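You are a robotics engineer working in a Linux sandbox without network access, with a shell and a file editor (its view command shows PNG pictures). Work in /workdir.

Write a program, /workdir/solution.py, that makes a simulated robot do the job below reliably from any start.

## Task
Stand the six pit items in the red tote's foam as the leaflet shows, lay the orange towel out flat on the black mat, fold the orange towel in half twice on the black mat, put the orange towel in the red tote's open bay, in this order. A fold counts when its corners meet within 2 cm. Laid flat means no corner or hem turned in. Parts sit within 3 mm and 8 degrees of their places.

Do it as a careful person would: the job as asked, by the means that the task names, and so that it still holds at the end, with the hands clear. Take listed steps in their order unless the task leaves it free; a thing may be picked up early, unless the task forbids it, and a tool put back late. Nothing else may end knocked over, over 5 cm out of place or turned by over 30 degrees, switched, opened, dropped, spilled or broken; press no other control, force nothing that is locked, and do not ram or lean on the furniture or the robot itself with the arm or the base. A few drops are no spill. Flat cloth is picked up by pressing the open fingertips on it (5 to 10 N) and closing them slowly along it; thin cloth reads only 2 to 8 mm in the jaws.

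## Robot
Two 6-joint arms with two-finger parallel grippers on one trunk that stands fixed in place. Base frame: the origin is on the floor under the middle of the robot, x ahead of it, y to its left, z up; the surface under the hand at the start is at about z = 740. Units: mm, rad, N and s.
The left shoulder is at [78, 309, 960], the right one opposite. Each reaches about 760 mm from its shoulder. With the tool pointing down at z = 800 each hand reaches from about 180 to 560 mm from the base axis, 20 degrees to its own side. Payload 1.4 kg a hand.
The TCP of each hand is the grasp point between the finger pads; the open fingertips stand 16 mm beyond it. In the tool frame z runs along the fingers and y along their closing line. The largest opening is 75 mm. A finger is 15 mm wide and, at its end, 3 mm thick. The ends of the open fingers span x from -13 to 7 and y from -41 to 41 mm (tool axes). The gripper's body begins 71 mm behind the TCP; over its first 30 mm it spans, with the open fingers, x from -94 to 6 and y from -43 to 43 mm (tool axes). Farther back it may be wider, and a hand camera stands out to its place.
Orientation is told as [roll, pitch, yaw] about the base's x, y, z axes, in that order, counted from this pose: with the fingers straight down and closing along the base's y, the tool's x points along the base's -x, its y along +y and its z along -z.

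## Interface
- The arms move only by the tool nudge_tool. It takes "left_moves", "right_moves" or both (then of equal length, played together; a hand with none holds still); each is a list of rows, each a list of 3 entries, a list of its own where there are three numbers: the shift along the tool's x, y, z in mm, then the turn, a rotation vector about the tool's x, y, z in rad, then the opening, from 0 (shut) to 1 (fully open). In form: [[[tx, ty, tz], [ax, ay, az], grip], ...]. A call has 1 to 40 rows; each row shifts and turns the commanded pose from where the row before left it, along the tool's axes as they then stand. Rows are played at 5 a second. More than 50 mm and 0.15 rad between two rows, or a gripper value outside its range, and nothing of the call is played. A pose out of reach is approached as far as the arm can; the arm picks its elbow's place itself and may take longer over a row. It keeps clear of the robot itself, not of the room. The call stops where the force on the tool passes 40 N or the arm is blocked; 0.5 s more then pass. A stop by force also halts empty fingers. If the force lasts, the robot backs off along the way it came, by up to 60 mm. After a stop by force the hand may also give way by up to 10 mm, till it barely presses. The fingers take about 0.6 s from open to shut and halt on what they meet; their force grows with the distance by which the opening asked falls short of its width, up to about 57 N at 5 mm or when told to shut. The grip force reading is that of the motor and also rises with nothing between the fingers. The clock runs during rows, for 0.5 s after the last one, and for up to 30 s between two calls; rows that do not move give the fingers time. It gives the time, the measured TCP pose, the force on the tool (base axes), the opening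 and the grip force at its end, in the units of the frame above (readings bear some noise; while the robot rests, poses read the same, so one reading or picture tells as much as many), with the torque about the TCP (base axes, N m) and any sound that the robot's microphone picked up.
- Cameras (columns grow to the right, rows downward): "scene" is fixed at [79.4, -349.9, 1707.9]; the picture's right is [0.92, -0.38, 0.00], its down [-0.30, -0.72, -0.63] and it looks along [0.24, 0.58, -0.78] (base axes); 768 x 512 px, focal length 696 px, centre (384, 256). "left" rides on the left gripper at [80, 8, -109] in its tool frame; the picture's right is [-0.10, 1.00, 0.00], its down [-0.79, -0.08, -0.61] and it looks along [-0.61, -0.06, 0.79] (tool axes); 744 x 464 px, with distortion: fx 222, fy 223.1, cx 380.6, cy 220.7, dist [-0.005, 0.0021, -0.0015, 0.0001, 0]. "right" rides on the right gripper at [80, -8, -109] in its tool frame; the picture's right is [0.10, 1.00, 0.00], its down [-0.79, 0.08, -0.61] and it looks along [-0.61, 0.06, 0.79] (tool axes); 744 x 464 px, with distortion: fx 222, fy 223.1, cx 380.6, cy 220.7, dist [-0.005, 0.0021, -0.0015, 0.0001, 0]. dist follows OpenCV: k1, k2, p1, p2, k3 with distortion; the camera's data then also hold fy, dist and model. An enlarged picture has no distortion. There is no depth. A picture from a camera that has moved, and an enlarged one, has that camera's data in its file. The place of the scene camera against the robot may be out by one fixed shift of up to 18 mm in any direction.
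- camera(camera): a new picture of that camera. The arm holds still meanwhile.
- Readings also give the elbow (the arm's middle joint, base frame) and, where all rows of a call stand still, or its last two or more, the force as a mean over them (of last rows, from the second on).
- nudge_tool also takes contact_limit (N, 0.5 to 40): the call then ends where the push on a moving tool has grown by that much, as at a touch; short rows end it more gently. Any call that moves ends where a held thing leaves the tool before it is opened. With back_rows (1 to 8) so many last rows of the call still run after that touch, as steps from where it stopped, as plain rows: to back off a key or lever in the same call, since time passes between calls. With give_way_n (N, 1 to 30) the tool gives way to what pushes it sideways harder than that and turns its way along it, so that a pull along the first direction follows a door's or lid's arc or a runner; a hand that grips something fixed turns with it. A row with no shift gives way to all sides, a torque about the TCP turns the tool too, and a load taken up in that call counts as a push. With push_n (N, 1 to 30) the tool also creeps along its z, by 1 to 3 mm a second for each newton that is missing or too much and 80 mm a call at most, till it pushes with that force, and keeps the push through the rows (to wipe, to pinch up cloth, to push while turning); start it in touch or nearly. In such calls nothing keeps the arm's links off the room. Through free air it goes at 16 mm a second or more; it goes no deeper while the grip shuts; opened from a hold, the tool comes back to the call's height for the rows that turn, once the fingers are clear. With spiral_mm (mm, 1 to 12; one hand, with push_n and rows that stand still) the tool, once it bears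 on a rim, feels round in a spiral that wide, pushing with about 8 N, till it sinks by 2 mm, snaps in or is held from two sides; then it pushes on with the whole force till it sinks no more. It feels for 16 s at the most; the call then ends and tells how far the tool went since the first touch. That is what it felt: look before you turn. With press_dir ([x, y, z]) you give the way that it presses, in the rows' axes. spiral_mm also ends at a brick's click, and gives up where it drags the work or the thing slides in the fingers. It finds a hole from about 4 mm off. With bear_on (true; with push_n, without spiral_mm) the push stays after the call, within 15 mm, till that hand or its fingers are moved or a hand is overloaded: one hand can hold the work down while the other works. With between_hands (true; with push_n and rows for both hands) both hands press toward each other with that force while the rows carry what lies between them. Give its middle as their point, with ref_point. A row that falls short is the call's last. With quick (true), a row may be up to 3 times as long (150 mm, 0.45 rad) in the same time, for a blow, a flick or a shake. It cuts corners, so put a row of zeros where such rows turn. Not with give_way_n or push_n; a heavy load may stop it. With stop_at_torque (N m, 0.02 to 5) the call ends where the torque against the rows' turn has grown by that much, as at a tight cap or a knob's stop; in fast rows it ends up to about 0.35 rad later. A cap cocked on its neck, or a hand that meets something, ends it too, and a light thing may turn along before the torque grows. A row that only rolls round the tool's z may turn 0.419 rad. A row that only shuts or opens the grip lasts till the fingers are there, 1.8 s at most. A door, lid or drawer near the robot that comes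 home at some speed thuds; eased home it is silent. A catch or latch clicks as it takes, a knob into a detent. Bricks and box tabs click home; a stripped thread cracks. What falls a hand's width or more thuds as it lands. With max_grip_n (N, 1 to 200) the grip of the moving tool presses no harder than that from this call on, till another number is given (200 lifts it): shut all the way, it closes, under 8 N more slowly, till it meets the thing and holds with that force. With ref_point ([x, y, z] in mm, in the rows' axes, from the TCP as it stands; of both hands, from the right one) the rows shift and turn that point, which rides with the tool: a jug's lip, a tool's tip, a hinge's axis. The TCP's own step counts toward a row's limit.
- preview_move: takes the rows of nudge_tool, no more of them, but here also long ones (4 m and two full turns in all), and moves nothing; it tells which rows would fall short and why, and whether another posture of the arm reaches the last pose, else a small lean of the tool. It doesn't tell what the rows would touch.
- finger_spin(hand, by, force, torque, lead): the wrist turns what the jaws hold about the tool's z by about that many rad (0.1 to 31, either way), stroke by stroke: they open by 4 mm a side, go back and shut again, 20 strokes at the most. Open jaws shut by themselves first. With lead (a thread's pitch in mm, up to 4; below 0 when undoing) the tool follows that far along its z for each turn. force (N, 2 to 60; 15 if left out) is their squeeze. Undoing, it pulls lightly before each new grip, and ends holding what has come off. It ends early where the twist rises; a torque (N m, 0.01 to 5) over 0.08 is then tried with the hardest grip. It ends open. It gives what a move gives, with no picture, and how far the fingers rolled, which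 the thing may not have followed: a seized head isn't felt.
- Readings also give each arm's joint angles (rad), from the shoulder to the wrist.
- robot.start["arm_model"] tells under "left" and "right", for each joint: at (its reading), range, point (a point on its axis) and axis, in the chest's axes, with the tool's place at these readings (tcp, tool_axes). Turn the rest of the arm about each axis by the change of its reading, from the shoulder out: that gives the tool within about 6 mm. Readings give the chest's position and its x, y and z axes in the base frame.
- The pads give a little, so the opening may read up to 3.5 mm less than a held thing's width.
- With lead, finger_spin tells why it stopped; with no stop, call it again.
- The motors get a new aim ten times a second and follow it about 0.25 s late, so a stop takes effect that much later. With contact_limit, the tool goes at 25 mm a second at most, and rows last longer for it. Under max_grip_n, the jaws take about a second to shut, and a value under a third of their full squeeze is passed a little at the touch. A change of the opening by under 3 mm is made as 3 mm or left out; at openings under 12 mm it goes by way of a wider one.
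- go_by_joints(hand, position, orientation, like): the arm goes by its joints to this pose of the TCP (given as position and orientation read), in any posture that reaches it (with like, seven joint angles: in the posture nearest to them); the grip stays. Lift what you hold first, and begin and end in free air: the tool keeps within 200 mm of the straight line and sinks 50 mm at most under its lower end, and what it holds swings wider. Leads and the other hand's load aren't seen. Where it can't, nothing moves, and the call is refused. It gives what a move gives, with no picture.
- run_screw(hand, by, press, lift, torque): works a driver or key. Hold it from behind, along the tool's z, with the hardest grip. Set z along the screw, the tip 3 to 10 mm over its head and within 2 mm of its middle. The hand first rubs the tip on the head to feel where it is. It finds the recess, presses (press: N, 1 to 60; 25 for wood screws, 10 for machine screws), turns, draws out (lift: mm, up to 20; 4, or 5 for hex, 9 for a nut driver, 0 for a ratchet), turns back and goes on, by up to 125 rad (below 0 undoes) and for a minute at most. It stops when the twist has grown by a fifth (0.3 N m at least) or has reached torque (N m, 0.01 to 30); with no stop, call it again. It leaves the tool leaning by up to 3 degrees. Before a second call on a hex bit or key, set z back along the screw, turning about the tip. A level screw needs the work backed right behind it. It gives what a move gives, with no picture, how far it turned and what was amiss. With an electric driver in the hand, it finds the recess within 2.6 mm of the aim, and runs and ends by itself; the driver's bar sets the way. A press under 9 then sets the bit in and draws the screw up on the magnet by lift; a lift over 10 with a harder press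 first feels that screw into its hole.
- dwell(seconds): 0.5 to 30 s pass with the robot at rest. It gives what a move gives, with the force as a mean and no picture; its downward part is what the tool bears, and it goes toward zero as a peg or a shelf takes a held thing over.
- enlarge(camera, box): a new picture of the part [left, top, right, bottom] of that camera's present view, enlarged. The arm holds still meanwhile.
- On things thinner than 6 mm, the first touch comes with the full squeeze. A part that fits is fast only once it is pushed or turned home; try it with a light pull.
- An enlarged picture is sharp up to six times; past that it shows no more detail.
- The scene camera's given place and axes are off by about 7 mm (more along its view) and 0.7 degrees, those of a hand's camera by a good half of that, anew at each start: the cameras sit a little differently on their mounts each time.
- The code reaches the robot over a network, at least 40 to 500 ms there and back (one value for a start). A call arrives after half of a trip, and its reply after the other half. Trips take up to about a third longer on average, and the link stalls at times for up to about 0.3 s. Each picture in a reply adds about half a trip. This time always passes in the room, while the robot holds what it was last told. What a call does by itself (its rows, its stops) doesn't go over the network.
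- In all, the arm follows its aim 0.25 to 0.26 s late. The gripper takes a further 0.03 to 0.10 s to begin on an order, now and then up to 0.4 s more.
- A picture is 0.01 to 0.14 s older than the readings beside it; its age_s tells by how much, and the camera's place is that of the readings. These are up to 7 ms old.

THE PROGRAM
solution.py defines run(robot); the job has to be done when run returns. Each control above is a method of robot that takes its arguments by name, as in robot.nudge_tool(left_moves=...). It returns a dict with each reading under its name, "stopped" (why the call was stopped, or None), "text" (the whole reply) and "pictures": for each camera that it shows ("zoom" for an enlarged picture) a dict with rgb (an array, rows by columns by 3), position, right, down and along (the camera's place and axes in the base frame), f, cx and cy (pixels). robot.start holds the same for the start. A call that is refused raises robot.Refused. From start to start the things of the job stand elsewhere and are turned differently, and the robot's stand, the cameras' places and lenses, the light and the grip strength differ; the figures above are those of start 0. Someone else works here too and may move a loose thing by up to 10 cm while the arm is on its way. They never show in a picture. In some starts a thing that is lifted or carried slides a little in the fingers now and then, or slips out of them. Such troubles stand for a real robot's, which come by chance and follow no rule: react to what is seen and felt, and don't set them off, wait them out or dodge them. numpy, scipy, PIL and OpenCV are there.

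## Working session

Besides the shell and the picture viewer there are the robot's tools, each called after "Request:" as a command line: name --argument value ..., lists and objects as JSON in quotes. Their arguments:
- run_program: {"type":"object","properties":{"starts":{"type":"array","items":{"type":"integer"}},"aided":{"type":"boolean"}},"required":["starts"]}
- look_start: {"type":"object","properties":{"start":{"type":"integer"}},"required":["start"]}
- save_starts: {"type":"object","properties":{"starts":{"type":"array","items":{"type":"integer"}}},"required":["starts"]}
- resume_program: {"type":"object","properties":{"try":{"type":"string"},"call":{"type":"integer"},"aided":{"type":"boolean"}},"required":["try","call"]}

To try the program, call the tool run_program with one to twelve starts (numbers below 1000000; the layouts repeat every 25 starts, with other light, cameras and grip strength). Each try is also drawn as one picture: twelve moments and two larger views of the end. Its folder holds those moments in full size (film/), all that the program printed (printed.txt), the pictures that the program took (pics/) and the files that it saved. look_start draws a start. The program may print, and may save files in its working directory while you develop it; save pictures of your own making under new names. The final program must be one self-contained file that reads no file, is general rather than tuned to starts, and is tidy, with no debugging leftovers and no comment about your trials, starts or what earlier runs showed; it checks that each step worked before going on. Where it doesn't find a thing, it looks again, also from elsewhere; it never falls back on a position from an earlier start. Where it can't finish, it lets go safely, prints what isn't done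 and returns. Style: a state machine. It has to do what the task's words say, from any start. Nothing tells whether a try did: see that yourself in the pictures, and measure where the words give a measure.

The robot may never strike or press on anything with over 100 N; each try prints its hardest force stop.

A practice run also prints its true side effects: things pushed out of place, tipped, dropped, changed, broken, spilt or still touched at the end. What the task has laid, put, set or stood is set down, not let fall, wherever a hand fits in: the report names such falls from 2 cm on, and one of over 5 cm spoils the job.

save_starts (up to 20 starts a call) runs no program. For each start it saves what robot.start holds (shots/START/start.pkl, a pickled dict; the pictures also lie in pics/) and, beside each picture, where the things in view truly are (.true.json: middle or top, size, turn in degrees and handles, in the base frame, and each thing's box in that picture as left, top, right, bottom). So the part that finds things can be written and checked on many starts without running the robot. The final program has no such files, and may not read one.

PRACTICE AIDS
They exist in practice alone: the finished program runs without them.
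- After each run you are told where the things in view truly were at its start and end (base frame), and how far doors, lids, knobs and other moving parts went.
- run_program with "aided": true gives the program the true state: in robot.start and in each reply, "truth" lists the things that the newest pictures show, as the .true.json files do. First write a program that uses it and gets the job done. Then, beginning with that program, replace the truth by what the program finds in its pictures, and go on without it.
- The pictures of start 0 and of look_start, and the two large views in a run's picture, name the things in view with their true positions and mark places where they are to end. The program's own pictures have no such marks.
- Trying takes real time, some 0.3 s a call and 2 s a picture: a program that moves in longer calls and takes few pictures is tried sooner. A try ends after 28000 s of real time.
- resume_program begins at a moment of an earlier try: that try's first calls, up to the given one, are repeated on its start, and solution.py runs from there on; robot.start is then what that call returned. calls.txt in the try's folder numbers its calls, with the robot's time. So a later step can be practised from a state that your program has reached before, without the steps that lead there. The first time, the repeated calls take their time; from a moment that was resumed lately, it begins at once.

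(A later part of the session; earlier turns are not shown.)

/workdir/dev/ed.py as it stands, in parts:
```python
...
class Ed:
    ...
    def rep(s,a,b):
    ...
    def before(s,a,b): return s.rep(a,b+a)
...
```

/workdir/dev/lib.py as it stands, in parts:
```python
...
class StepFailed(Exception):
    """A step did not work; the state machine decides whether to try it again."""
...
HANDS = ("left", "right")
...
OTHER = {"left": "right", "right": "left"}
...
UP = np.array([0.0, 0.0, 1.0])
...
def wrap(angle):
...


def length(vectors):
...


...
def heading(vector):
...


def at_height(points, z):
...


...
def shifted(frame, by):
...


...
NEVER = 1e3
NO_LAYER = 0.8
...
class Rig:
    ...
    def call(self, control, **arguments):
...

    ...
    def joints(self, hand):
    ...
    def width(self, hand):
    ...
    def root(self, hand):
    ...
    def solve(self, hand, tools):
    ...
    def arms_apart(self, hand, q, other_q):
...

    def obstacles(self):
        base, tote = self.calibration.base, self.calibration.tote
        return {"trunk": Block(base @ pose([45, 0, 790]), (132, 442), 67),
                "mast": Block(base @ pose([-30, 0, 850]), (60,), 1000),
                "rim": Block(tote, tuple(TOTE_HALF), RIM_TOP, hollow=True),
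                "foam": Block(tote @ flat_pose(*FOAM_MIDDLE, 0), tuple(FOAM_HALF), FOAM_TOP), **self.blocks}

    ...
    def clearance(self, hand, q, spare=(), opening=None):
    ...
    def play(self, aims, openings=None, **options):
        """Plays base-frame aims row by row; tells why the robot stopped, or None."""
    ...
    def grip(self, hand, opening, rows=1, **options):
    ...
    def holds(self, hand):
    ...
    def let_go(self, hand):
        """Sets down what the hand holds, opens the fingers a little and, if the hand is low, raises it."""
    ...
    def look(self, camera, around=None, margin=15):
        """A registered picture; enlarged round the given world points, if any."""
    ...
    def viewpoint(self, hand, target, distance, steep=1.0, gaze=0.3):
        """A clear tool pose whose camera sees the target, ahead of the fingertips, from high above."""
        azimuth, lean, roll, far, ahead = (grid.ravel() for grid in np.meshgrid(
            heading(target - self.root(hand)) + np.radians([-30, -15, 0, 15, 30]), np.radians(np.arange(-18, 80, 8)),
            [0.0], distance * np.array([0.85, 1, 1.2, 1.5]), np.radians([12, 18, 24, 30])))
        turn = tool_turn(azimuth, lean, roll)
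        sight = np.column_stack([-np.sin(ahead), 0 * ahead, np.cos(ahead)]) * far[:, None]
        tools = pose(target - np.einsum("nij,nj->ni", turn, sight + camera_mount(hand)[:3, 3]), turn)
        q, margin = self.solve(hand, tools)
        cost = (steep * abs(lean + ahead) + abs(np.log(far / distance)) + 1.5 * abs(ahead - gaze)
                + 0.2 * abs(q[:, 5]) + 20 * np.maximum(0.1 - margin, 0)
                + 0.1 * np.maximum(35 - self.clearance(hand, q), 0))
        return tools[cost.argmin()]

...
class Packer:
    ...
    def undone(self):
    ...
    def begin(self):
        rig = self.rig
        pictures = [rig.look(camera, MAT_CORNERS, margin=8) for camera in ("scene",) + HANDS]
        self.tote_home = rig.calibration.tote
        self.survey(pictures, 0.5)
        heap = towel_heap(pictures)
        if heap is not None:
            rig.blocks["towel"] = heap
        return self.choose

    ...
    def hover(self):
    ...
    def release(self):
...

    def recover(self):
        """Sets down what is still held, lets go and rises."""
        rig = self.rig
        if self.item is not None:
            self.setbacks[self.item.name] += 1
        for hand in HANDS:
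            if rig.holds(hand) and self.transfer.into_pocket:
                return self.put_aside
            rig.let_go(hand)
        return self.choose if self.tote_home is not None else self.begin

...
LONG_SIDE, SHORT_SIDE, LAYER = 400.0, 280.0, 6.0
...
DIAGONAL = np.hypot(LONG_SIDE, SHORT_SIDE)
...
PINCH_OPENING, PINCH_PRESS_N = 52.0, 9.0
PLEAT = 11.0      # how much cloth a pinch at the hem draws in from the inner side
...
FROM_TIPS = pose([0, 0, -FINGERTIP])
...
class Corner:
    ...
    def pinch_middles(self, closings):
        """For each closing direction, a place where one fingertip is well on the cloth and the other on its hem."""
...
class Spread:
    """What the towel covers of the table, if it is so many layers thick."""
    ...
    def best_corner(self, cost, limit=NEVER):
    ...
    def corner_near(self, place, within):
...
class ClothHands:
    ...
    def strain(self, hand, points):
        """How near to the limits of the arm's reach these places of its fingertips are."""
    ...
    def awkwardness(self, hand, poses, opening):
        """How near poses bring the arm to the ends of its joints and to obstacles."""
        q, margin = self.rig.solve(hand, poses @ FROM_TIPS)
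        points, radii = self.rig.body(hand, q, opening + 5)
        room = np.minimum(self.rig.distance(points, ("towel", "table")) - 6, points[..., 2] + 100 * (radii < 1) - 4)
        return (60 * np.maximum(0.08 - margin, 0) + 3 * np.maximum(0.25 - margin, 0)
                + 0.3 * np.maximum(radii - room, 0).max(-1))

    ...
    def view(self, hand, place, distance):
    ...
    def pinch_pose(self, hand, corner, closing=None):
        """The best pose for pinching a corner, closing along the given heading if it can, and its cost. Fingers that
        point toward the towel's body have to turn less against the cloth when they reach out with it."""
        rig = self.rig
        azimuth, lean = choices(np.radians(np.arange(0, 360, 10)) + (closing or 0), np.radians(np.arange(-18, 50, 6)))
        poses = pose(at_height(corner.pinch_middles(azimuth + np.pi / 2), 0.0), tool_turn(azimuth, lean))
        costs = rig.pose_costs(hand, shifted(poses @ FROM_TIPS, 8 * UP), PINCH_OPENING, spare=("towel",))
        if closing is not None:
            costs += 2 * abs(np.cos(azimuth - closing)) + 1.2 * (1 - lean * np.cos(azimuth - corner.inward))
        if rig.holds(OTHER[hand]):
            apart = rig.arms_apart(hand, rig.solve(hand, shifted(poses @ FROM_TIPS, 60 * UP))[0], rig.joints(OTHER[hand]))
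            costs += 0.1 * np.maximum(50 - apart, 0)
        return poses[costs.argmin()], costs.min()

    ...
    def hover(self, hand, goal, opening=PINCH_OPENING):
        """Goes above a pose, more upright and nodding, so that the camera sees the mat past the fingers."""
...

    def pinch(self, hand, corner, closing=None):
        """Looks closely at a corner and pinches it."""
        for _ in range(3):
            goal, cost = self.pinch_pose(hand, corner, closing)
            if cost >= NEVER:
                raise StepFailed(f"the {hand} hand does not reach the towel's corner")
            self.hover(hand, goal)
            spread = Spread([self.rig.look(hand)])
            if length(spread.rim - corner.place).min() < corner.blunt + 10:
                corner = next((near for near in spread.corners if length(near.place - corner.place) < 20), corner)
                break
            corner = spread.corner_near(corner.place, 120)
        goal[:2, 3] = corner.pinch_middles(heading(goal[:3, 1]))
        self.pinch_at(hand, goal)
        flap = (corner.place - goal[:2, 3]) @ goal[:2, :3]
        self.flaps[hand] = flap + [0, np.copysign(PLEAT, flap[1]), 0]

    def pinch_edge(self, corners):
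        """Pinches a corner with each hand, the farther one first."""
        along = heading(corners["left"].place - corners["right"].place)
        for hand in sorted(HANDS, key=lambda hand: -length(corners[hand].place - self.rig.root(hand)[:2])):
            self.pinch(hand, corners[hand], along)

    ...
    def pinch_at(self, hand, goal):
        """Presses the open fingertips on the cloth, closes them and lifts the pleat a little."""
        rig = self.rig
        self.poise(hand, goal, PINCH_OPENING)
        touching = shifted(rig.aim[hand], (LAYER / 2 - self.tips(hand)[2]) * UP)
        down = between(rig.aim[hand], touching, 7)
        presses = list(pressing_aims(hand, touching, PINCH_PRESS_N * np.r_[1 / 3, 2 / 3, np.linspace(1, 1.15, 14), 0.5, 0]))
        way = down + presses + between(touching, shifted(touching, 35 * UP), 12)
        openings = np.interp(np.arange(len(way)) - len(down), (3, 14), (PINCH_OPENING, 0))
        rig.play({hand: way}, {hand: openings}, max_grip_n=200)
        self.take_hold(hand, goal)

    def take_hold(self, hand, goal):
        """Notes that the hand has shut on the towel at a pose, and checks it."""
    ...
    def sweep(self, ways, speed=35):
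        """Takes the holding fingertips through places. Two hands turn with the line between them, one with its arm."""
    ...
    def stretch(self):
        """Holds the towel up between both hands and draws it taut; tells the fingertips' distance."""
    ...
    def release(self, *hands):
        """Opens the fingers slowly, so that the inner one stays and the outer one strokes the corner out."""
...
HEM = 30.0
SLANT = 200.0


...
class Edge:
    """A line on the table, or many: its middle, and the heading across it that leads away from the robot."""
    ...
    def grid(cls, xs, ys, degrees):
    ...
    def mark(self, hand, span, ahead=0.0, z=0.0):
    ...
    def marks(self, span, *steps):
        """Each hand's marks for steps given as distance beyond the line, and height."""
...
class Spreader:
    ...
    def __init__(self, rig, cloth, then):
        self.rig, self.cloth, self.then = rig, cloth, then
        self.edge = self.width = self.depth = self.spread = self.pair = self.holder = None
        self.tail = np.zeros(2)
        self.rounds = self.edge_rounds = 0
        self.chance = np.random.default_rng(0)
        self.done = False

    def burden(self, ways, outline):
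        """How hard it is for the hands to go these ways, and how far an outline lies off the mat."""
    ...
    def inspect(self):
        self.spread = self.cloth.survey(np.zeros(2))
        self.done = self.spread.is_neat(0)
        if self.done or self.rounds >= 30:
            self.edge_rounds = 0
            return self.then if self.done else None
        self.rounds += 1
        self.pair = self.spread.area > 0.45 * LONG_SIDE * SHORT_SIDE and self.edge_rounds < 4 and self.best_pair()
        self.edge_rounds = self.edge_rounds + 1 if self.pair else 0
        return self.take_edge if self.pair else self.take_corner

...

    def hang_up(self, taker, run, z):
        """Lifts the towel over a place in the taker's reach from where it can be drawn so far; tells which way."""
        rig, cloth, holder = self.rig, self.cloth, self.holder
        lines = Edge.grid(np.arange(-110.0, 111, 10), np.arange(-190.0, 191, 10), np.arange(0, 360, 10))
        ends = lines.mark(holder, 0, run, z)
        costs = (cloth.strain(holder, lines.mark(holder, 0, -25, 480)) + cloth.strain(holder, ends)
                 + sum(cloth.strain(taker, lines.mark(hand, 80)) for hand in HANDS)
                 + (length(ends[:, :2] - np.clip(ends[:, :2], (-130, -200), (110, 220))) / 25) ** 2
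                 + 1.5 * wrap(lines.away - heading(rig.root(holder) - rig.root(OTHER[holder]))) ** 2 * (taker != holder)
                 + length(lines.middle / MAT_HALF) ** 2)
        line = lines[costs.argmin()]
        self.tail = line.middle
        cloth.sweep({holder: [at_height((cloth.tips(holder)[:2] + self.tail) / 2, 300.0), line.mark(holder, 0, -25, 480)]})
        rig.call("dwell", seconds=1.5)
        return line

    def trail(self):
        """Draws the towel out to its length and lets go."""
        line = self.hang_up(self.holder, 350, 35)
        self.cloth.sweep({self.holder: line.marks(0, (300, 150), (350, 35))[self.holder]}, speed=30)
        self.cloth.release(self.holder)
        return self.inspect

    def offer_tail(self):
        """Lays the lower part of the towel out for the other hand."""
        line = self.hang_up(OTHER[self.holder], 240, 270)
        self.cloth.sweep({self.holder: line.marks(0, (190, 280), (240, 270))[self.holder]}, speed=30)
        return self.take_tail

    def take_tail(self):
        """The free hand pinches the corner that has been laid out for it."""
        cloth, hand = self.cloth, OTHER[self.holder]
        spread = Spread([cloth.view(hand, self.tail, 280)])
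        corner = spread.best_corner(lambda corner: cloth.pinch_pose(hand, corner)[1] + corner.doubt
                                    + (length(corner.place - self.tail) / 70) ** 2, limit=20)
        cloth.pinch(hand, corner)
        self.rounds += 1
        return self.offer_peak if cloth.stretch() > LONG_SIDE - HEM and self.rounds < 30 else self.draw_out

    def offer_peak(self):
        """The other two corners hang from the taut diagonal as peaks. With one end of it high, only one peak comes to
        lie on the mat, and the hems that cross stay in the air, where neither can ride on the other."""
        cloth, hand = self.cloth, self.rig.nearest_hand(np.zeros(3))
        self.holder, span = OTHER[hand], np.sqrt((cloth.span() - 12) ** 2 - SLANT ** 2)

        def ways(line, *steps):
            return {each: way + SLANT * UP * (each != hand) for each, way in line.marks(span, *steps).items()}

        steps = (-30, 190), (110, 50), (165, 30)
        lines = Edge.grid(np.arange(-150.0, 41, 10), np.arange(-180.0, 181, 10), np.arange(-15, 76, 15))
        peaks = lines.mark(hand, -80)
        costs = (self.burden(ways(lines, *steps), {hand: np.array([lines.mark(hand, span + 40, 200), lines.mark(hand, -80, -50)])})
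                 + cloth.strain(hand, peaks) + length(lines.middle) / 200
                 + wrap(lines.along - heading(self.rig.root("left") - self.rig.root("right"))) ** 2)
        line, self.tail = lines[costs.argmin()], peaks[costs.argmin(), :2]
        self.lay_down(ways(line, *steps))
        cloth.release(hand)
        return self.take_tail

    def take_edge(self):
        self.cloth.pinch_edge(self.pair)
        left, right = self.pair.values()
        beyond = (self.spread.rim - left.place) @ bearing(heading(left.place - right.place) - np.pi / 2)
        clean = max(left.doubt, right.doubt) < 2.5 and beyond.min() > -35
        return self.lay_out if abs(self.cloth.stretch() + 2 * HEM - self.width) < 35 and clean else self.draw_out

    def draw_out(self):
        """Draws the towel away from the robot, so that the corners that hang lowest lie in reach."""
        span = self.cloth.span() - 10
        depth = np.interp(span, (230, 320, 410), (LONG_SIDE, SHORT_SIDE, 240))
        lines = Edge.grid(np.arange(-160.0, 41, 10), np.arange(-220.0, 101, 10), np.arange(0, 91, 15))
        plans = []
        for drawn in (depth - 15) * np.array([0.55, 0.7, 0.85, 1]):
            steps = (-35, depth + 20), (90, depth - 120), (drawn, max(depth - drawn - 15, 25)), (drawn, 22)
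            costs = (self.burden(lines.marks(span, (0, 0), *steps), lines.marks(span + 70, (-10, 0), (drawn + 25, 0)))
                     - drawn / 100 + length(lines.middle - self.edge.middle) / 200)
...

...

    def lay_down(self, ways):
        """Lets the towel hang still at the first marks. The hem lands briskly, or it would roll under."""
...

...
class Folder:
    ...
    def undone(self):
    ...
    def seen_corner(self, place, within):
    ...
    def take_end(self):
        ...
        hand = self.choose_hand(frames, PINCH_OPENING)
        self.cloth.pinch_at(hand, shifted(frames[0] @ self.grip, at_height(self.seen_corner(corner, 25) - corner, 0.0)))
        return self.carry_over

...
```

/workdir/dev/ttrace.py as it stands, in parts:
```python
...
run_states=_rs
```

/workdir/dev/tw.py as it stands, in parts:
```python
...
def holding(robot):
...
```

```bash
cd /workdir/dev && cat tw.py ttrace.py e15.py e13.py full.py ed.py T L build.py harness.py
```

```text
def prep(robot):
    rig=Rig(robot); rig.filled=set(ITEMS)
    run_states(Settler(rig),2)
    P=Packer(rig)
    for it in ITEMS.values(): P.note(it,P.pocket(it))
    for h in HANDS: rig.look(h)
    for it in ITEMS.values(): P.note(it,P.pocket(it))
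    return rig
def peek(rig,tag): rig.snapshot('scene'); return tw(tag)
def holding(robot):
    rig=prep(robot); F=Folder(rig); S=F.spreader; S.begin(); C=F.cloth
    for h in HANDS:
        if 1<rig.width(h)<25: rig.opening[h]=0; C.take_hold(h,rig.tool(h)@inverse(FROM_TIPS))
    return rig,F,S,C
def shake(rig,offs,n,hands=HANDS):
    offs=np.vstack([np.tile(offs,(n,1)),np.zeros((2,3))]); R=rig.calibration.base[:3,:3]
    r=rig.play({h:shifted(rig.aim[h],(offs*[1,SIDE[h],1])@R) for h in hands},quick=True)
    peek(rig,f'just {r}'); rig.call('dwell',seconds=1.5); peek(rig,f'after {offs[:4].tolist()} w {[rig.width(h) for h in hands]}')
LIMIT=2100; VERB=0
def tw(tag=''):
    r=wtruth('orange towel')
    if r is None: return
    c,o=r; dbg('TOWEL',tag,c.astype(int).tolist(),o); return c
def film(rig,tag='',cam='scene'):
    if 'orange towel' not in SPY.truth: return
    p=rig.look(cam); return tw(tag)
def _wrapc(cls,n,after=None,before=None):
    f=getattr(cls,n)
    def g(self,*a,**k):
        if before: before(self,*a,**k)
        r=f(self,*a,**k)
        if after: after(self,r,*a,**k)
        return r
    setattr(cls,n,g)
def _cs(c): return f'({c.place[0]:.0f},{c.place[1]:.0f} a{np.degrees(c.angle):.0f} b{c.blunt:.0f})'
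_wrapc(Spread,'__init__',lambda s,r,*a,**k:VERB and (dbg('  SPREAD area %.2f open %d'%(s.area/112000,s.open_ended.sum()),*map(_cs,s.corners)),tw()))
_wrapc(ClothHands,'take_hold',before=lambda s,h,T:dbg('  PINCH',h,T[:2,3].round(),'closing',np.degrees(heading(T[:3,1])).round(),'lean',np.degrees(np.arcsin(-T[2,0])).round(),'width',s.rig.width(h),'tips',s.tips(h).round(),'true',*_near(T[:2,3])))
_wrapc(ClothHands,'stretch',lambda s,r,*a,**k:(dbg('  SPAN',r),film(s.rig,'stretched')))
_wrapc(ClothHands,'release',before=lambda s,*a:film(s.rig,'before release'))
def gap(tag):
    if 'orange towel' not in SPY.truth: return
    c=wtruth('orange towel')[0]; c=c[np.lexsort((c[:,2],(c[:,1]-c[:,1].min())//200))]; g=max(length(a[:2]-b[:2]) for a in c for b in c)
    dbg('   GAP',tag,*([int(g),(c[1:]-c[0]).astype(int).tolist()] if g<150 else ['pairs',(c[1::2]-c[::2]).astype(int).tolist()]),'at',c[0])
_wrapc(ClothHands,'steer',lambda s,r,ways,*a,**k:(VERB or max(length(r[h][:3,3]-s.tips(h)) for h in ways)>25) and dbg('  steered',*[f'{h[0]} {r[h][:3,3].round()} {s.tips(h).round()} bend {np.degrees(length(s.bend[h].ravel())):.0f} w{s.rig.width(h)}' for h in ways]))
_wrapc(ClothHands,'survey',lambda s,r,*a,**k:(dbg('  BOX %.2f'%(r.area/112000),*[np.round(x) for x in r.box(np.pi/2)[::2]],*map(_cs,r.corners)),tw(),gap('survey') if len(a)>1 else 0))
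def _near(p):
    r=wtruth('orange towel')
    return [] if r is None else [(c-at_height(p,0.)).round().astype(int).tolist() for c in r[0] if length(c[:2]-p)<110]
_wrapc(Spread,'corner_near',lambda s,r,*a:dbg('  corner',r.place.round(),'true-seen',*_near(r.place)))
_wrapc(Spread,'is_neat',lambda s,r,f:dbg('  NEAT',f,r,'cut',[int(length(s.rim-s.box_corner(0.,*e)).min()) for e in itertools.product((-1,1),repeat=2)]))
def _rs(machine,patience):
    state=machine.begin
    while state is not None and patience>0 and time.time()-SPY.t0<LIMIT:
        it=getattr(machine,'item',None)
        dbg('STATE',state.__name__,it.name if it else '',wtruth(it.name) if it else '','call',SPY.n,'real %.0f'%(time.time()-SPY.t0))
        try: state=state()
        except StepFailed as failure:
            print(f"Setback: {failure}."); state,patience=machine.recover,patience-1
run_states=_rs
@harness
def run(robot):
    F=Folder(prep(robot)); F.spreader.then=None; run_states(F,2); print(F.undone())
LIMIT=1100
_play=Rig.play
def play2(s,aims,openings=None,**o):
    if o.get('max_grip_n')==200 and SPLIT:
        (h,way),=aims.items(); op=openings[h]; C=ClothHands(s); a=int(np.argmax(op<52))-1; b=int(np.argmax(op<=0))+1
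        for i,j in ((0,a-3),(a-3,a+1),(a+1,b),(b,len(way))):
            r=_play(s,{h:way[i:j]},{h:op[i:j]},**o)
            dbg('    press',C.tips(h).round(1),'F',s.readings[h+'_wrist_force'],'T',s.readings[h+'_torque'],'dq',((solve_joints(h,s.aim[h])[0]-s.joints(h))*1000).round())
        return r
    return _play(s,aims,openings,**o)
Rig.play=play2
SPLIT=1; VERB=0
_wrapc(ClothHands,'sweep',lambda s,r,*a,**k:(s.rig.snapshot('scene'),tw(f'{s.tips("left").round()} {s.tips("right").round()} bend {np.degrees(s.bend["left"]).round()}')))
@harness
def run(robot):
    NEAT_CUT[0]=45
    F=Folder(prep(robot)); run_states(F,1); print(F.undone())
def _trace(cls):
    for n,f in list(vars(cls).items()):
        if n in('begin','choose','search','hover','pick','carry_over','insert','set_down','release','draw_tote_out','finish','slide_tote_back','recover','put_aside'):
            def g(self,f=f,n=n):
                it=getattr(self,'item',None); dbg('STATE',n,it.name if it else '',wtruth(it.name) if it else ''); return f(self)
            setattr(cls,n,g)
_trace(Packer)
_plan=Packer.plan
def _plan2(self,*a):
    t=time.time(); tr=_plan(self,*a); T=tr.start@tr.grasp; E=tr.end@tr.grasp
    dbg('PLAN',self.item.name,tr.hand,'lean',np.degrees(np.arcsin(-T[2,0])),np.degrees(np.arcsin(-E[2,0])),'w',tr.width,tr.into_pocket,tr.start[:3,3],tr.start[2,:3],'->',tr.end[:3,3],tr.end[2,:3],time.time()-t); return tr
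Packer.plan=_plan2
_fi=fit_item
def fit_item(p,it,F,cov):
    G,fit=_fi(p,it,F,cov)
    who=sys._getframe(1).f_code.co_name
    if who!='find_item': dbg('    ',who,it.name,fit.matched,fit.share,np.degrees(fit.change[:3]),fit.change[3:],'mid',carry(G,np.array([[0,0,it.height/2]]))[0],'tilt',np.degrees(np.arccos(min(1,G[2,2]))),wtruth(it.name))
    return G,fit
_fd=find_item
def find_item(p,it,tote,tipped=False,expected=None):
    c,F=_fd(p,it,tote,tipped,expected)
    if tipped: dbg('     find',it.name,c,*(() if F is None else (carry(F,np.array([[0,0,it.height/2]]))[0],F[2,:3])),wtruth(it.name))
    return c,F
_run=run
@harness
def run(robot):
    _run(robot)
import glob
class Ed:
    def __init__(s,n): s.f=glob.glob(f'/workdir/src/{n}_*.py')[0] if isinstance(n,int) or n.isdigit() else n; s.s=open(s.f).read()
    def rep(s,a,b):
        assert s.s.count(a)==1,(s.s.count(a),a); s.s=s.s.replace(a,b); return s.save()
    def span(s,a,z,b):
        assert s.s.count(a)==1,(s.s.count(a),a); i=s.s.index(a); j=s.s.index(z,i+1) if z else len(s.s); s.s=s.s[:i]+b+s.s[j:]; return s.save()
    def before(s,a,b): return s.rep(a,b+a)
    def save(s): open(s.f,'w').write(s.s); return s
#!/bin/bash
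for f in /workdir/runs/$1*/log.txt; do echo "== $f"; grep -v "^ *\[\|fix \|^ *[~^]*$" $f | sed 's/, /,/g;s/\.\([] ]\)/\1/g;s/  */ /g' | awk '$0!=p{print} {p=$0}' | cut -c1-${2:-170}; done
#!/bin/bash
grep -v "camera=\|fix \|^ *[~^]*$" /workdir/runs/$1*/log.txt | sed 's/press_dir=\[[^]]*\]//;s/nudge_tool//;s/the force on the tool changed.*/CONTACT/;s/; the commanded pose.*//;s/max_grip_n=[0-9]*//' | cut -c1-${2:-170}
import glob,sys,symtable,builtins,ast,re
parts=[open(f).read().rstrip()+'\n' for f in sorted(glob.glob('/workdir/src/*.py'))]
code='\n\n'.join(parts)
open('/workdir/dev/lib.py','w').write(code)
def check(code):
    top=symtable.symtable(code,'s','exec')
    known={s.get_name() for s in top.get_symbols() if s.is_assigned() or s.is_imported() or s.is_namespace()}|set(dir(builtins))
    def walk(t):
        for s in t.get_symbols():
            if s.is_referenced() and (s.is_global() or t is top) and s.get_name() not in known|{'self'}: print('UNDEFINED',s.get_name(),'in',t.get_name())
        for c in t.get_children(): walk(c)
    walk(top)
    tree=ast.parse(code)
    defined=set(re.findall(r'def (\w+)',code))|set(re.findall(r'^    (\w+)(?:, (?:\w+))* ?[:=]',code,re.M))
    for n in ast.walk(tree):
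        if isinstance(n,ast.Attribute) and isinstance(n.ctx,ast.Store): defined.add(n.attr)
    for n in ast.walk(tree):
        if isinstance(n,ast.Attribute) and n.attr not in defined:
            v=n.value; nm=v.id if isinstance(v,ast.Name) else v.attr if isinstance(v,ast.Attribute) else None
            if nm in('self','rig','picture','calibration','item','transfer','cloth'): print('NO ATTR',nm,n.attr,n.lineno)
if len(sys.argv)>1:
    if sys.argv[1]!='final':
        code+='\n\n'+open('/workdir/dev/harness.py').read()+''.join('\n\n'+open(f).read() for f in sys.argv[1:])
    open('/workdir/solution.py','w').write(code)
    compile(code,'solution.py','exec')
check(code)
import sys, os, time, pickle, traceback, io
class Spy:
    def __init__(s, robot):
        s.r = robot; s.start = robot.start; s.Refused = robot.Refused; s.n = 0; s.truth = {}; s.t0=time.time(); s.rig=None
        s.upd(robot.start); s.log=open('log.txt','w',buffering=1)
    def upd(s, r):
        for t in r.get('truth') or []: s.truth[t['name']] = t
    def __getattr__(s, name):
        def f(**k):
            t = time.time(); r = getattr(s.r, name)(**k); s.n += 1; s.upd(r)
            o = f'  [{s.n}] {name} '
            for h in ('left','right'):
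                if h+'_moves' in k and name=='nudge_tool':
                    o += f"{h[0]}x{len(k[h+'_moves'])} p{r[h+'_position']} F{r[h+'_wrist_force']} w{r[h+'_gripper_width']} g{r[h+'_grip_force']} "
            o += ' '.join(f'{a}={b}' for a, b in k.items() if not a.endswith('_moves'))
            extra=[l for l in r['text'].split('\n') if not l.startswith(('left_','right_','time_s','chest','taken','enlarged','head pan')) and 'joints allow' not in l]
            s.log.write(o + f" t={r.get('time_s')} real={time.time()-t:.1f} {r['stopped'] or ''} {extra or ''}\n")
            return r
        return f
SPY=None
def dbg(*a): SPY.log.write(' '.join(str(np.round(x,2) if isinstance(x,(np.ndarray,float)) else x) for x in a)+'\n')
def keep(name,obj): pickle.dump(obj,open(name+'.pkl','wb'))
def picdump(p): return dict(camera=p.camera,rgb=p.rgb.astype(np.uint8),focal=p.focal,centre=p.centre,dist=p.dist,frame=p.frame,hidden=p.hidden,locked=p.locked)
def wtruth(name):
    if name not in SPY.truth or 'black mat' not in SPY.truth: return None
    m=SPY.truth['black mat']; W=inverse(flat_pose(m['top'][0],m['top'][1],np.radians(m['yaw']+90),742.)); t=SPY.truth[name]
    if 'own_corners' in t: return carry(W,np.array(t['own_corners'])).round(), t['lies_open']
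    return carry(W,np.array([t['centre']]))[0].round(1), t['yaw']-m['yaw']-90, t['tilt']
_see=Calibration.see_station
def _see2(self,p,*a,**k):
    f=_see(self,p,*a,**k)
    if SPY and SPY.n: dbg(f'     fix {p.camera} {f.matched} {f.share:.2f} d',np.degrees(f.change[:3]).round(1),f.change[3:6].round(1),'sd',np.sqrt(np.diag(f.cov))[3:6].round(1),'tote',self['tote'].round(2))
    return f
Calibration.see_station=_see2
_reg=Rig.register
def _reg2(self,p,*a,**k):
    _reg(self,p,*a,**k)
    d=picdump(p); d['covered']=cv2.imencode('.png',p.covered)[1]; d['truth']=dict(SPY.truth); d['base']=self.calibration.base
    d['tools']={h:self.tool(h) for h in HANDS}; d['widths']={h:self.width(h) for h in HANDS}; d['tote']=self.calibration.tote
    d['rgb']=cv2.imencode('.png',d['rgb'])[1]; d['hidden']=cv2.imencode('.png',d['hidden'])[1]
    keep(f'p{SPY.n:03d}_{p.camera}',d)
    return p
Rig.register=_reg2
_init=Rig.__init__
def _init2(self,robot): _init(self,robot); SPY.rig=self
Rig.__init__=_init2
def harness(fn):
    def run(robot):
        global SPY
        np.set_printoptions(suppress=True,linewidth=200)
        SPY = Spy(robot); out=sys.stdout; sys.stdout=SPY.log
        try: fn(SPY)
        except Exception: SPY.log.write(traceback.format_exc()); out.write(traceback.format_exc()[-200:])
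        sys.stdout=out; [print(l.strip()[:150]) for l in open('log.txt') if l.startswith(('Setback','Not done','The pit'))]; print('real %.0f s'%(time.time()-SPY.t0))
    return run
```

```bash
cd /workdir/dev && cat top.py seq.py show.py; ls ../runs | tail -22; ls ../runs/070_start2 | tr '\n' ' '; which gcc cc g++ clang tcc; python3 -c "import mujoco" 
```

```text
"""top.py cols scale run/call ... : top views of the mat (X up, Y left) with true corners"""
from off import *
import sys
G=np.stack(np.meshgrid(np.arange(230,-200,-1.),np.arange(290,-300,-1.),indexing='ij'),-1)
def top(f,z=8.):
    ps=[loadpic(glob.glob(f'/workdir/runs/{f.split("/")[0]}{"" if "_" in f else "*"}/p{int(n):03d}*.pkl')[0]) for n in f.split('/')[1:]]
    im=np.zeros(G.shape[:2]+(3,),np.uint8)
    for p in ps[::-1]:
        px=p.project(at_height(G,z)); ok=p.within(px)&(p.sample(p.hidden,px)==0); im[ok]=np.uint8(p.sample(p.rgb,px)[...,::-1])[ok]
    def uv(c): return [int(290-c[1]),int(230-c[0])]
    try:
        s=Spread(ps)
        for c in s.corners: cv2.circle(im,uv(c.place),5,(255,0,255),1)
    except StepFailed: pass
    if p.d['truth']:
        for i,c in enumerate(wt(p.d['truth'],'orange towel')): cv2.circle(im,uv(c),3,(0,255,0),1); cv2.putText(im,f'{i}'+(f'z{c[2]:.0f}' if c[2]>7 else ''),np.add(uv(c),[5,-5]).tolist(),0,0.6,(0,255,0),1)
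    cv2.putText(im,f,(5,20),0,0.6,(0,255,255),2); return im
if __name__=='__main__':
    mont([top(f) for f in sys.argv[3:]],int(sys.argv[1]),'/tmp/m.png',float(sys.argv[2]))
"""seq.py cols scale run... : top view at every survey, with the pinches that followed"""
from top import *
import re
ims=[]
for run in sys.argv[3:]:
    run,_,sl=run.partition(':'); L=open(glob.glob(f'/workdir/runs/{run}/log.txt')[0]).read().split('\n'); cams=[]; mine=[]; on=False; y=0
    for l in L:
        if l.startswith(('STATE inspect','STATE check_')): cams=[]; on=True
        m=re.match(r'\s*\[(\d+)\] camera camera=(left|right)',l)
        if m and on: cams.append(m[1])
        if l.startswith('  BOX') and cams: mine.append(top('/'.join([run]+cams))); on=False; y=45; cv2.putText(mine[-1],l.split()[1],(5,y),0,0.8,(255,255,255),2)
        m=re.match(r'\s*PINCH (\w+) \[\s*(\S+)\s+(\S+)\s*\] closing (\S+)',l)
        if m and mine:
            c=np.array([float(m[2]),float(m[3])]); d=26*bearing(np.radians(float(m[4])))
            cv2.line(mine[-1],*[[int(290-p[1]),int(230-p[0])] for p in (c-d,c+d)],(255,255,0) if m[1]=='left' else (0,0,255),3)
        if mine and not on and l.startswith(('STATE','  SPAN','Setb')): y+=24; cv2.putText(mine[-1],l.split()[1] if l[:4]!='Setb' else l[9:50],(5,y),0,0.7,(255,255,255),2)
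    ims+=eval(f'mine[{sl.replace("-",":") or ":"}]')
mont(ims,int(sys.argv[1]),'/tmp/m.png',float(sys.argv[2]))
import sys,glob,re
from off import *
def show(run,pat='',cols=3,scale=0.6,marks=True):
    ims=[]
    for f in sorted(glob.glob(f'/workdir/runs/{run}*/p*.pkl')):
        if not re.search(pat,f.split('/')[-1]): continue
        p=loadpic(f); im=bgr(p)
        if marks and 'orange towel' in p.d['truth'] and 'black mat' in p.d['truth']:
            for i,u in enumerate(p.project(wt(p.d['truth'],'orange towel'))):
                cv2.circle(im,np.int32(u).tolist(),4,(0,255,0),1); cv2.putText(im,str(i),np.int32(u+[5,-5]).tolist(),0,0.6,(0,255,0),1)
        cv2.putText(im,f.split('/')[-1][:-4],(5,22),0,0.7,(0,255,255),2); ims.append(im)
    mont(ims,cols,'/tmp/m.png',scale); print(len(ims))
if __name__=='__main__':
    a=sys.argv; show(a[1],a[2] if len(a)>2 else '',int(a[3]) if len(a)>3 else 3,float(a[4]) if len(a)>4 else 0.6)
054_start2
055_start2
056_start2
057_start2
058_start2
059_start2
060_start2
061_start2
062_start2
063_start2
064_start2
065_start10
065_start15
065_start18
065_start3
065_start9
066_start2
067_start2
068_start2
069_start2
070_start2
071_start2
calls.txt film film.png log.txt p003_left.pkl p003_right.pkl p003_scene.pkl p004_left.pkl p005_right.pkl p006_left.pkl p007_right.pkl p010_left.pkl p012_left.pkl p014_left.pkl p022_scene.pkl p026_left.pkl p028_left.pkl p030_left.pkl p032_left.pkl p034_left.pkl p042_right.pkl p044_right.pkl p046_right.pkl p057_scene.pkl p062_scene.pkl p066_left.pkl p068_left.pkl p070_left.pkl p081_scene.pkl p086_scene.pkl p090_left.pkl p092_left.pkl p094_left.pkl p106_scene.pkl p111_scene.pkl p115_left.pkl p117_left.pkl p119_left.pkl p130_scene.pkl p135_scene.pkl p139_left.pkl p141_left.pkl p143_left.pkl p154_scene.pkl p159_scene.pkl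 p163_left.pkl p165_left.pkl p167_left.pkl p177_scene.pkl p182_scene.pkl p186_left.pkl p188_left.pkl p190_left.pkl p201_scene.pkl p206_scene.pkl pics printed.txt solution.py which: no gcc in (/usr/local/sbin:/usr/local/bin:/usr/sbin:/usr/bin:/sbin:/bin)
which: no cc in (/usr/local/sbin:/usr/local/bin:/usr/sbin:/usr/bin:/sbin:/bin)
which: no g++ in (/usr/local/sbin:/usr/local/bin:/usr/sbin:/usr/bin:/sbin:/bin)
which: no clang in (/usr/local/sbin:/usr/local/bin:/usr/sbin:/usr/bin:/sbin:/bin)
which: no tcc in (/usr/local/sbin:/usr/local/bin:/usr/sbin:/usr/bin:/sbin:/bin)
```

```bash
cd /workdir/dev && python3 show.py 070_start2 'p010|p012|p026|p028|p042|p044|p057|p066' 2 0.95
```

```text
8
```

View /tmp/m.png

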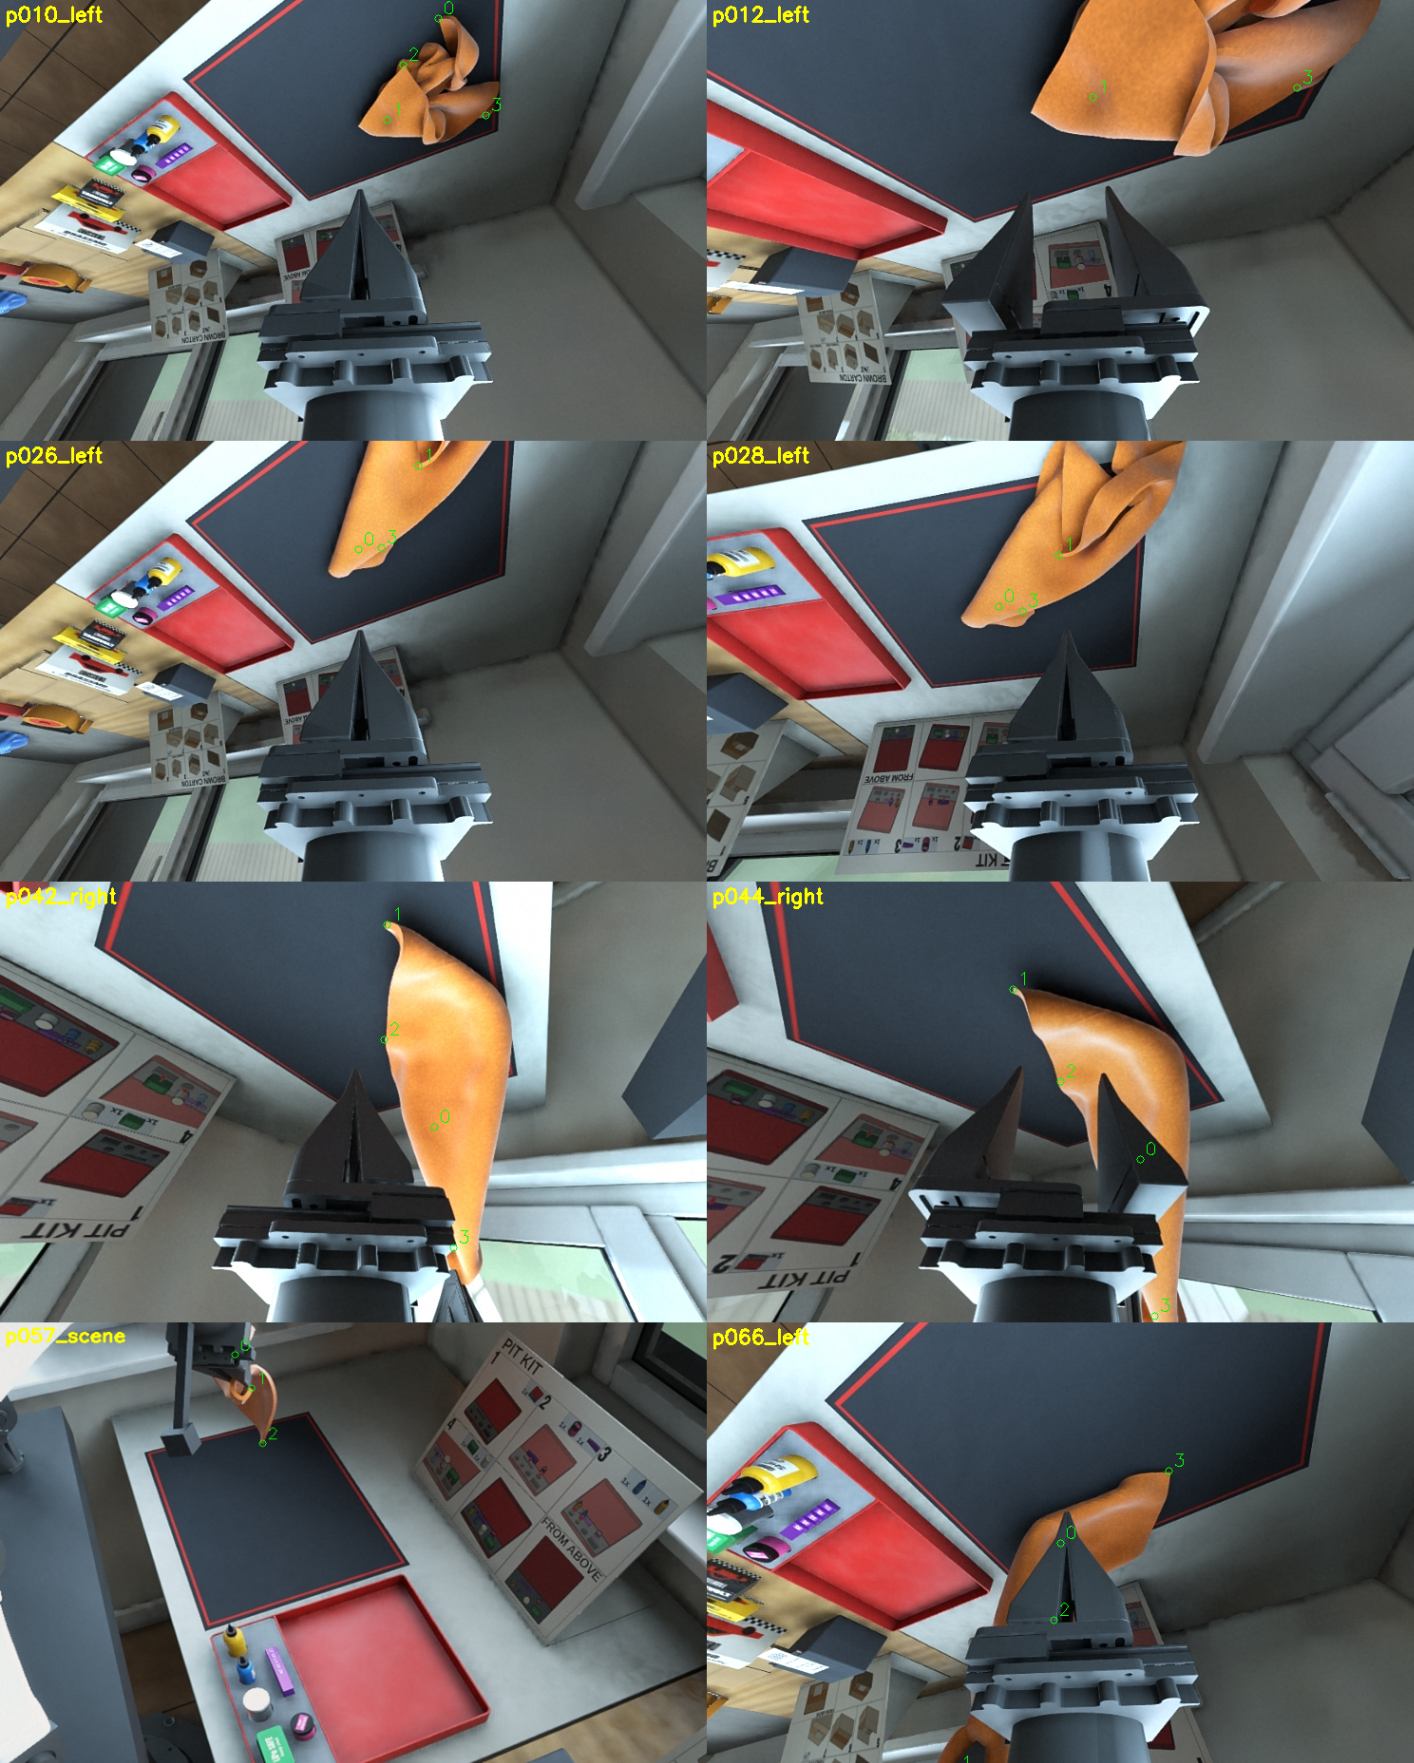

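```bash
cd /workdir/dev && cat > e_.py <<'EOF'
from ed import Ed
t=Ed(50)
t.rep('SLANT = 200.0\n','HANGS = {SHORT_SIDE: 390.0, LONG_SIDE: 270.0, DIAGONAL: 190.0}      # how deep the towel hangs from such a line\nBRISK = 110\n')
t.rep('self.edge = self.width = self.depth = self.spread = self.pair = self.holder = None','self.edge = self.width = self.depth = self.spread = self.pair = self.holder = self.held = None')
t.rep('self.rounds = self.edge_rounds = 0','self.rounds = self.edge_rounds = self.regrips = 0')
t.rep('''        self.rounds += 1
        self.pair =''','''        self.rounds, self.regrips = self.rounds + 1, 0
        self.pair =''')
t.rep('def hang_up(self, taker, run, z):','def hang_up(self, taker, top, run, z):')
t.rep('lines.mark(holder, 0, -25, 480))','lines.mark(holder, 0, -60, top))')
t.rep('line.mark(holder, 0, -25, 480)]})','line.mark(holder, 0, -60, top)]})')
t.span('        line = self.hang_up(self.holder, 350, 35)','        self.cloth.release(self.holder)','''        line = self.hang_up(self.holder, 430, 330, 35)
        self.cloth.sweep({self.holder: [line.mark(self.holder, 0, 200, 200)]}, speed=BRISK)
        self.cloth.sweep({self.holder: [line.mark(self.holder, 0, 330, 35)]}, speed=30)
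''')
t.span('        line = self.hang_up(OTHER[self.holder], 240, 270)','        return self.take_tail','''        line = self.hang_up(OTHER[self.holder], 480, 210, 270)
        self.cloth.sweep({self.holder: [line.mark(self.holder, 0, 210, 270)]}, speed=BRISK)
''')
t.span('    def take_tail(self):','    def take_edge(self):','''    def take_tail(self):
        """The free hand pinches the corner that has been laid out for it."""
        cloth, hand = self.cloth, OTHER[self.holder]
        spread = Spread([cloth.view(hand, self.tail, 280)])
        corner = spread.best_corner(lambda corner: cloth.pinch_pose(hand, corner)[1] + corner.doubt / 2
                                    + (length(corner.place - self.tail) / 70) ** 2, limit=12)
        cloth.pinch(hand, corner)
        self.holder, self.regrips = hand, self.regrips + 1
        return self.draw_out if self.holds_wanted_edge() or self.regrips > 3 else self.offer_corner

    def holds_wanted_edge(self):
        span = self.cloth.stretch()
        self.held = min(HANGS, key=lambda line: abs(line - 2.5 * HEM - span))
        return self.held == self.width

    def offer_corner(self):
        """Lays the two lowest corners out; one hand lets go, to take the one that is next to the other hand's."""
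        cloth, span, depth = self.cloth, self.cloth.span() - 12, HANGS[self.held]
        steps = (-90, depth + 20), (140, max(depth - 210, 45))
        lines = Edge.grid(np.arange(-130.0, 41, 10), np.arange(-180.0, 181, 10), np.arange(-15, 76, 15))
        costs = (self.burden(lines.marks(span, *steps), lines.marks(span + 30, (0, 0), (160, 0))) + length(lines.middle) / 200
                 + wrap(lines.along - heading(self.rig.root("left") - self.rig.root("right"))) ** 2)
        tails = np.array([lines.mark(hand, PEAKS_APART if self.held == DIAGONAL else self.held) for hand in HANDS])
        costs = np.array([costs + cloth.strain(OTHER[hand], places) + (hand != self.holder) for hand, places in zip(HANDS, tails)])
        side, best = np.unravel_index(costs.argmin(), costs.shape)
        self.holder, self.tail = HANDS[side], tails[side, best, :2]
        self.lay_down(lines[best].marks(span, *steps), BRISK)
        cloth.release(OTHER[self.holder])
        return self.take_tail

''')
t.rep('BRISK = 110\n','PEAKS_APART = 160.0\nBRISK = 110\n')
t.rep('return self.lay_out if abs(self.cloth.stretch() + 2 * HEM - self.width) < 35 and clean else self.draw_out','return self.lay_out if self.holds_wanted_edge() and clean else self.draw_out')
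t.rep('''        span = self.cloth.span() - 10
        depth = np.interp(span, (230, 320, 410), (LONG_SIDE, SHORT_SIDE, 240))
''','''        span, depth = self.cloth.span() - 10, HANGS[self.held] + 10
''')
t.span('    def lay_down(self, ways):','    def recover','''    def lay_down(self, ways, speed=48):
        """Lets the towel hang still at the first marks. Its lowest part lands briskly, or it would roll under."""
        self.cloth.sweep({hand: way[:1] for hand, way in ways.items()}, speed=25)
        self.rig.call("dwell", seconds=1.0)
        self.cloth.sweep({hand: way[1:2] for hand, way in ways.items()}, speed=speed)
        if len(ways["left"]) > 2:
            self.cloth.sweep({hand: way[2:] for hand, way in ways.items()}, speed=22)

''')
r=Ed(30)
r.before('    def obstacles(self):','''    def crowding(self, hand, q):
        """What it costs to come near the other arm while that holds something and cannot make way."""
        return 0.1 * np.maximum(60 - self.arms_apart(hand, q, self.joints(OTHER[hand])), 0) * self.holds(OTHER[hand])

''')
r.rep('+ 0.1 * np.maximum(35 - self.clearance(hand, q), 0))','+ 0.1 * np.maximum(35 - self.clearance(hand, q), 0) + self.crowding(hand, q))')
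c=Ed(45)
c.rep('''                + 0.3 * np.maximum(radii - room, 0).max(-1))''','''                + 0.3 * np.maximum(radii - room, 0).max(-1) + (self.rig.crowding(hand, q) if opening else 0))''')
c.span('        if rig.holds(OTHER[hand]):\n            apart','        return poses[costs.argmin()]','''        costs += rig.crowding(hand, rig.solve(hand, shifted(poses @ FROM_TIPS, 60 * UP))[0])
''')
c.span('    def pinch(self, hand, corner, closing=None):','    def pinch_edge','''    def pinch(self, hand, corner, closing=None):
        """Looks closely at a corner and pinches it; follows it if it has moved, and tries again if it escapes."""
        for _ in range(4):
            goal, cost = self.pinch_pose(hand, corner, closing)
            if cost >= NEVER:
                break
            self.hover(hand, goal)
            spread = Spread([self.rig.look(hand)])
            if length(spread.rim - corner.place).min() > corner.blunt + 10:
                corner = spread.corner_near(corner.place, 120)
                continue
            corner = next((near for near in spread.corners if length(near.place - corner.place) < 20), corner)
            goal[:2, 3] = corner.pinch_middles(heading(goal[:3, 1]))
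            if self.pinch_at(hand, goal):
                flap = (corner.place - goal[:2, 3]) @ goal[:2, :3]
                self.flaps[hand] = flap + [0, np.copysign(PLEAT, flap[1]), 0]
                return
        raise StepFailed(f"the {hand} hand does not get the towel's corner")

''')
c.span('        """Presses the open fingertips on the cloth, closes','        rig = self.rig','''        """Presses the open fingertips on the cloth, closes them and lifts a little; tells whether they hold a pleat."""
''')
c.rep('''        rig.play({hand: way}, {hand: openings}, max_grip_n=200)
        self.take_hold(hand, goal)
''','''        if rig.play({hand: way}, {hand: openings}, max_grip_n=200) or rig.width(hand) < NO_LAYER:
            rig.grip(hand, PINCH_OPENING)
            rig.let_go(hand)
            return False
        self.take_hold(hand, goal)
        return True
''')
f=Ed(55)
f.rep('''        self.cloth.pinch_at(hand, shifted(frames[0] @ self.grip, at_height(self.seen_corner(corner, 25) - corner, 0.0)))
''','''        goal = shifted(frames[0] @ self.grip, at_height(self.seen_corner(corner, 25) - corner, 0.0))
        if not self.cloth.pinch_at(hand, goal):
            raise StepFailed("the fingers did not get the towel's end")
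''')
EOF
python3 e_.py && cat > e14.py <<'EOF'
@harness
def run(robot):
    rig,F,S,C=holding(robot); S.then=None; S.holder='right'; S.held=DIAGONAL; S.regrips=1; S.rounds=2
    F.begin=S.offer_corner; run_states(F,2); print(F.undone())
LIMIT=600
EOF
python3 build.py tw.py ttrace.py e14.py
```

```text
(no output)
```

Request:
resume_program --try "070_start2" --call 291 --aided true

```text
start 2: the program ran to its end; ended at 808 s after 109 calls; force stops 0; side effects: pit towel is still touched; picture: runs/072_start2/film.png
truly, at the start (base frame, mm): yellow oil bottle middle [331.0, 49.0, 781.0], turned -98.0 degrees; blue cleaner bottle middle [533.0, 77.0, 778.0], turned 140.0 degrees; clear wheel tube middle [435.0, 94.0, 766.0], turned -50.0 degrees; green battery tin middle [536.0, 157.0, 759.0], turned -40.0 degrees; purple step gauge middle [372.0, 60.0, 756.0], turned -88.0 degrees; pink grease pot middle [284.0, -58.0, 759.0], turned 54.0 degrees; orange towel middle [460.0, 268.0, 768.0], its own corners [[373.0, 310.0, 745.0], [477.0, 198.0, 745.0], [396.0, 250.0, 769.0], [551.0, 367.0, 746.0]], 22% lying open; black mat top [435.0, 160.0, 742.0], turned -90.0 degrees; red tote's open bay top [471.0, -230.0, 744.0], turned -90.0 degrees; red tote middle [425.0, -230.0, 754.0], turned -90.0 degrees
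truly, at the end (base frame, mm): yellow oil bottle middle [303.0, -137.0, 793.0], turned -127.0 degrees; blue cleaner bottle middle [303.0, -187.0, 790.0], turned 108.0 degrees; clear wheel tube middle [302.0, -241.0, 778.0], turned -66.0 degrees; green battery tin middle [303.0, -307.0, 771.0], turned 90.0 degrees; purple step gauge middle [345.0, -194.0, 768.0], turned -90.0 degrees; pink grease pot middle [344.0, -288.0, 771.0], turned 54.0 degrees; orange towel middle [543.0, 220.0, 750.0], its own corners [[595.0, -15.0, 748.0], [369.0, 293.0, 745.0], [512.0, 408.0, 743.0], [453.0, 154.0, 752.0]], 57% lying open; black mat top [435.0, 160.0, 742.0], turned -90.0 degrees; red tote's open bay top [469.0, -229.0, 744.0], turned -90.0 degrees; pit kit leaflet middle [797.0, -78.0, 873.0], turned -89.0 degrees; red tote middle [423.0, -229.0, 754.0], turned -90.0 degrees
truly, parts that move: second window handle turns from 0 (shut) to 90 (open) degrees: 0 at the start, 0 to 0 on the way, 0 at the end
Setback: the towel shows no corner where one is needed.
Setback: nudge_tool was refused: row 20 steps farther than a row can; nothing moved.
real 478 s
```

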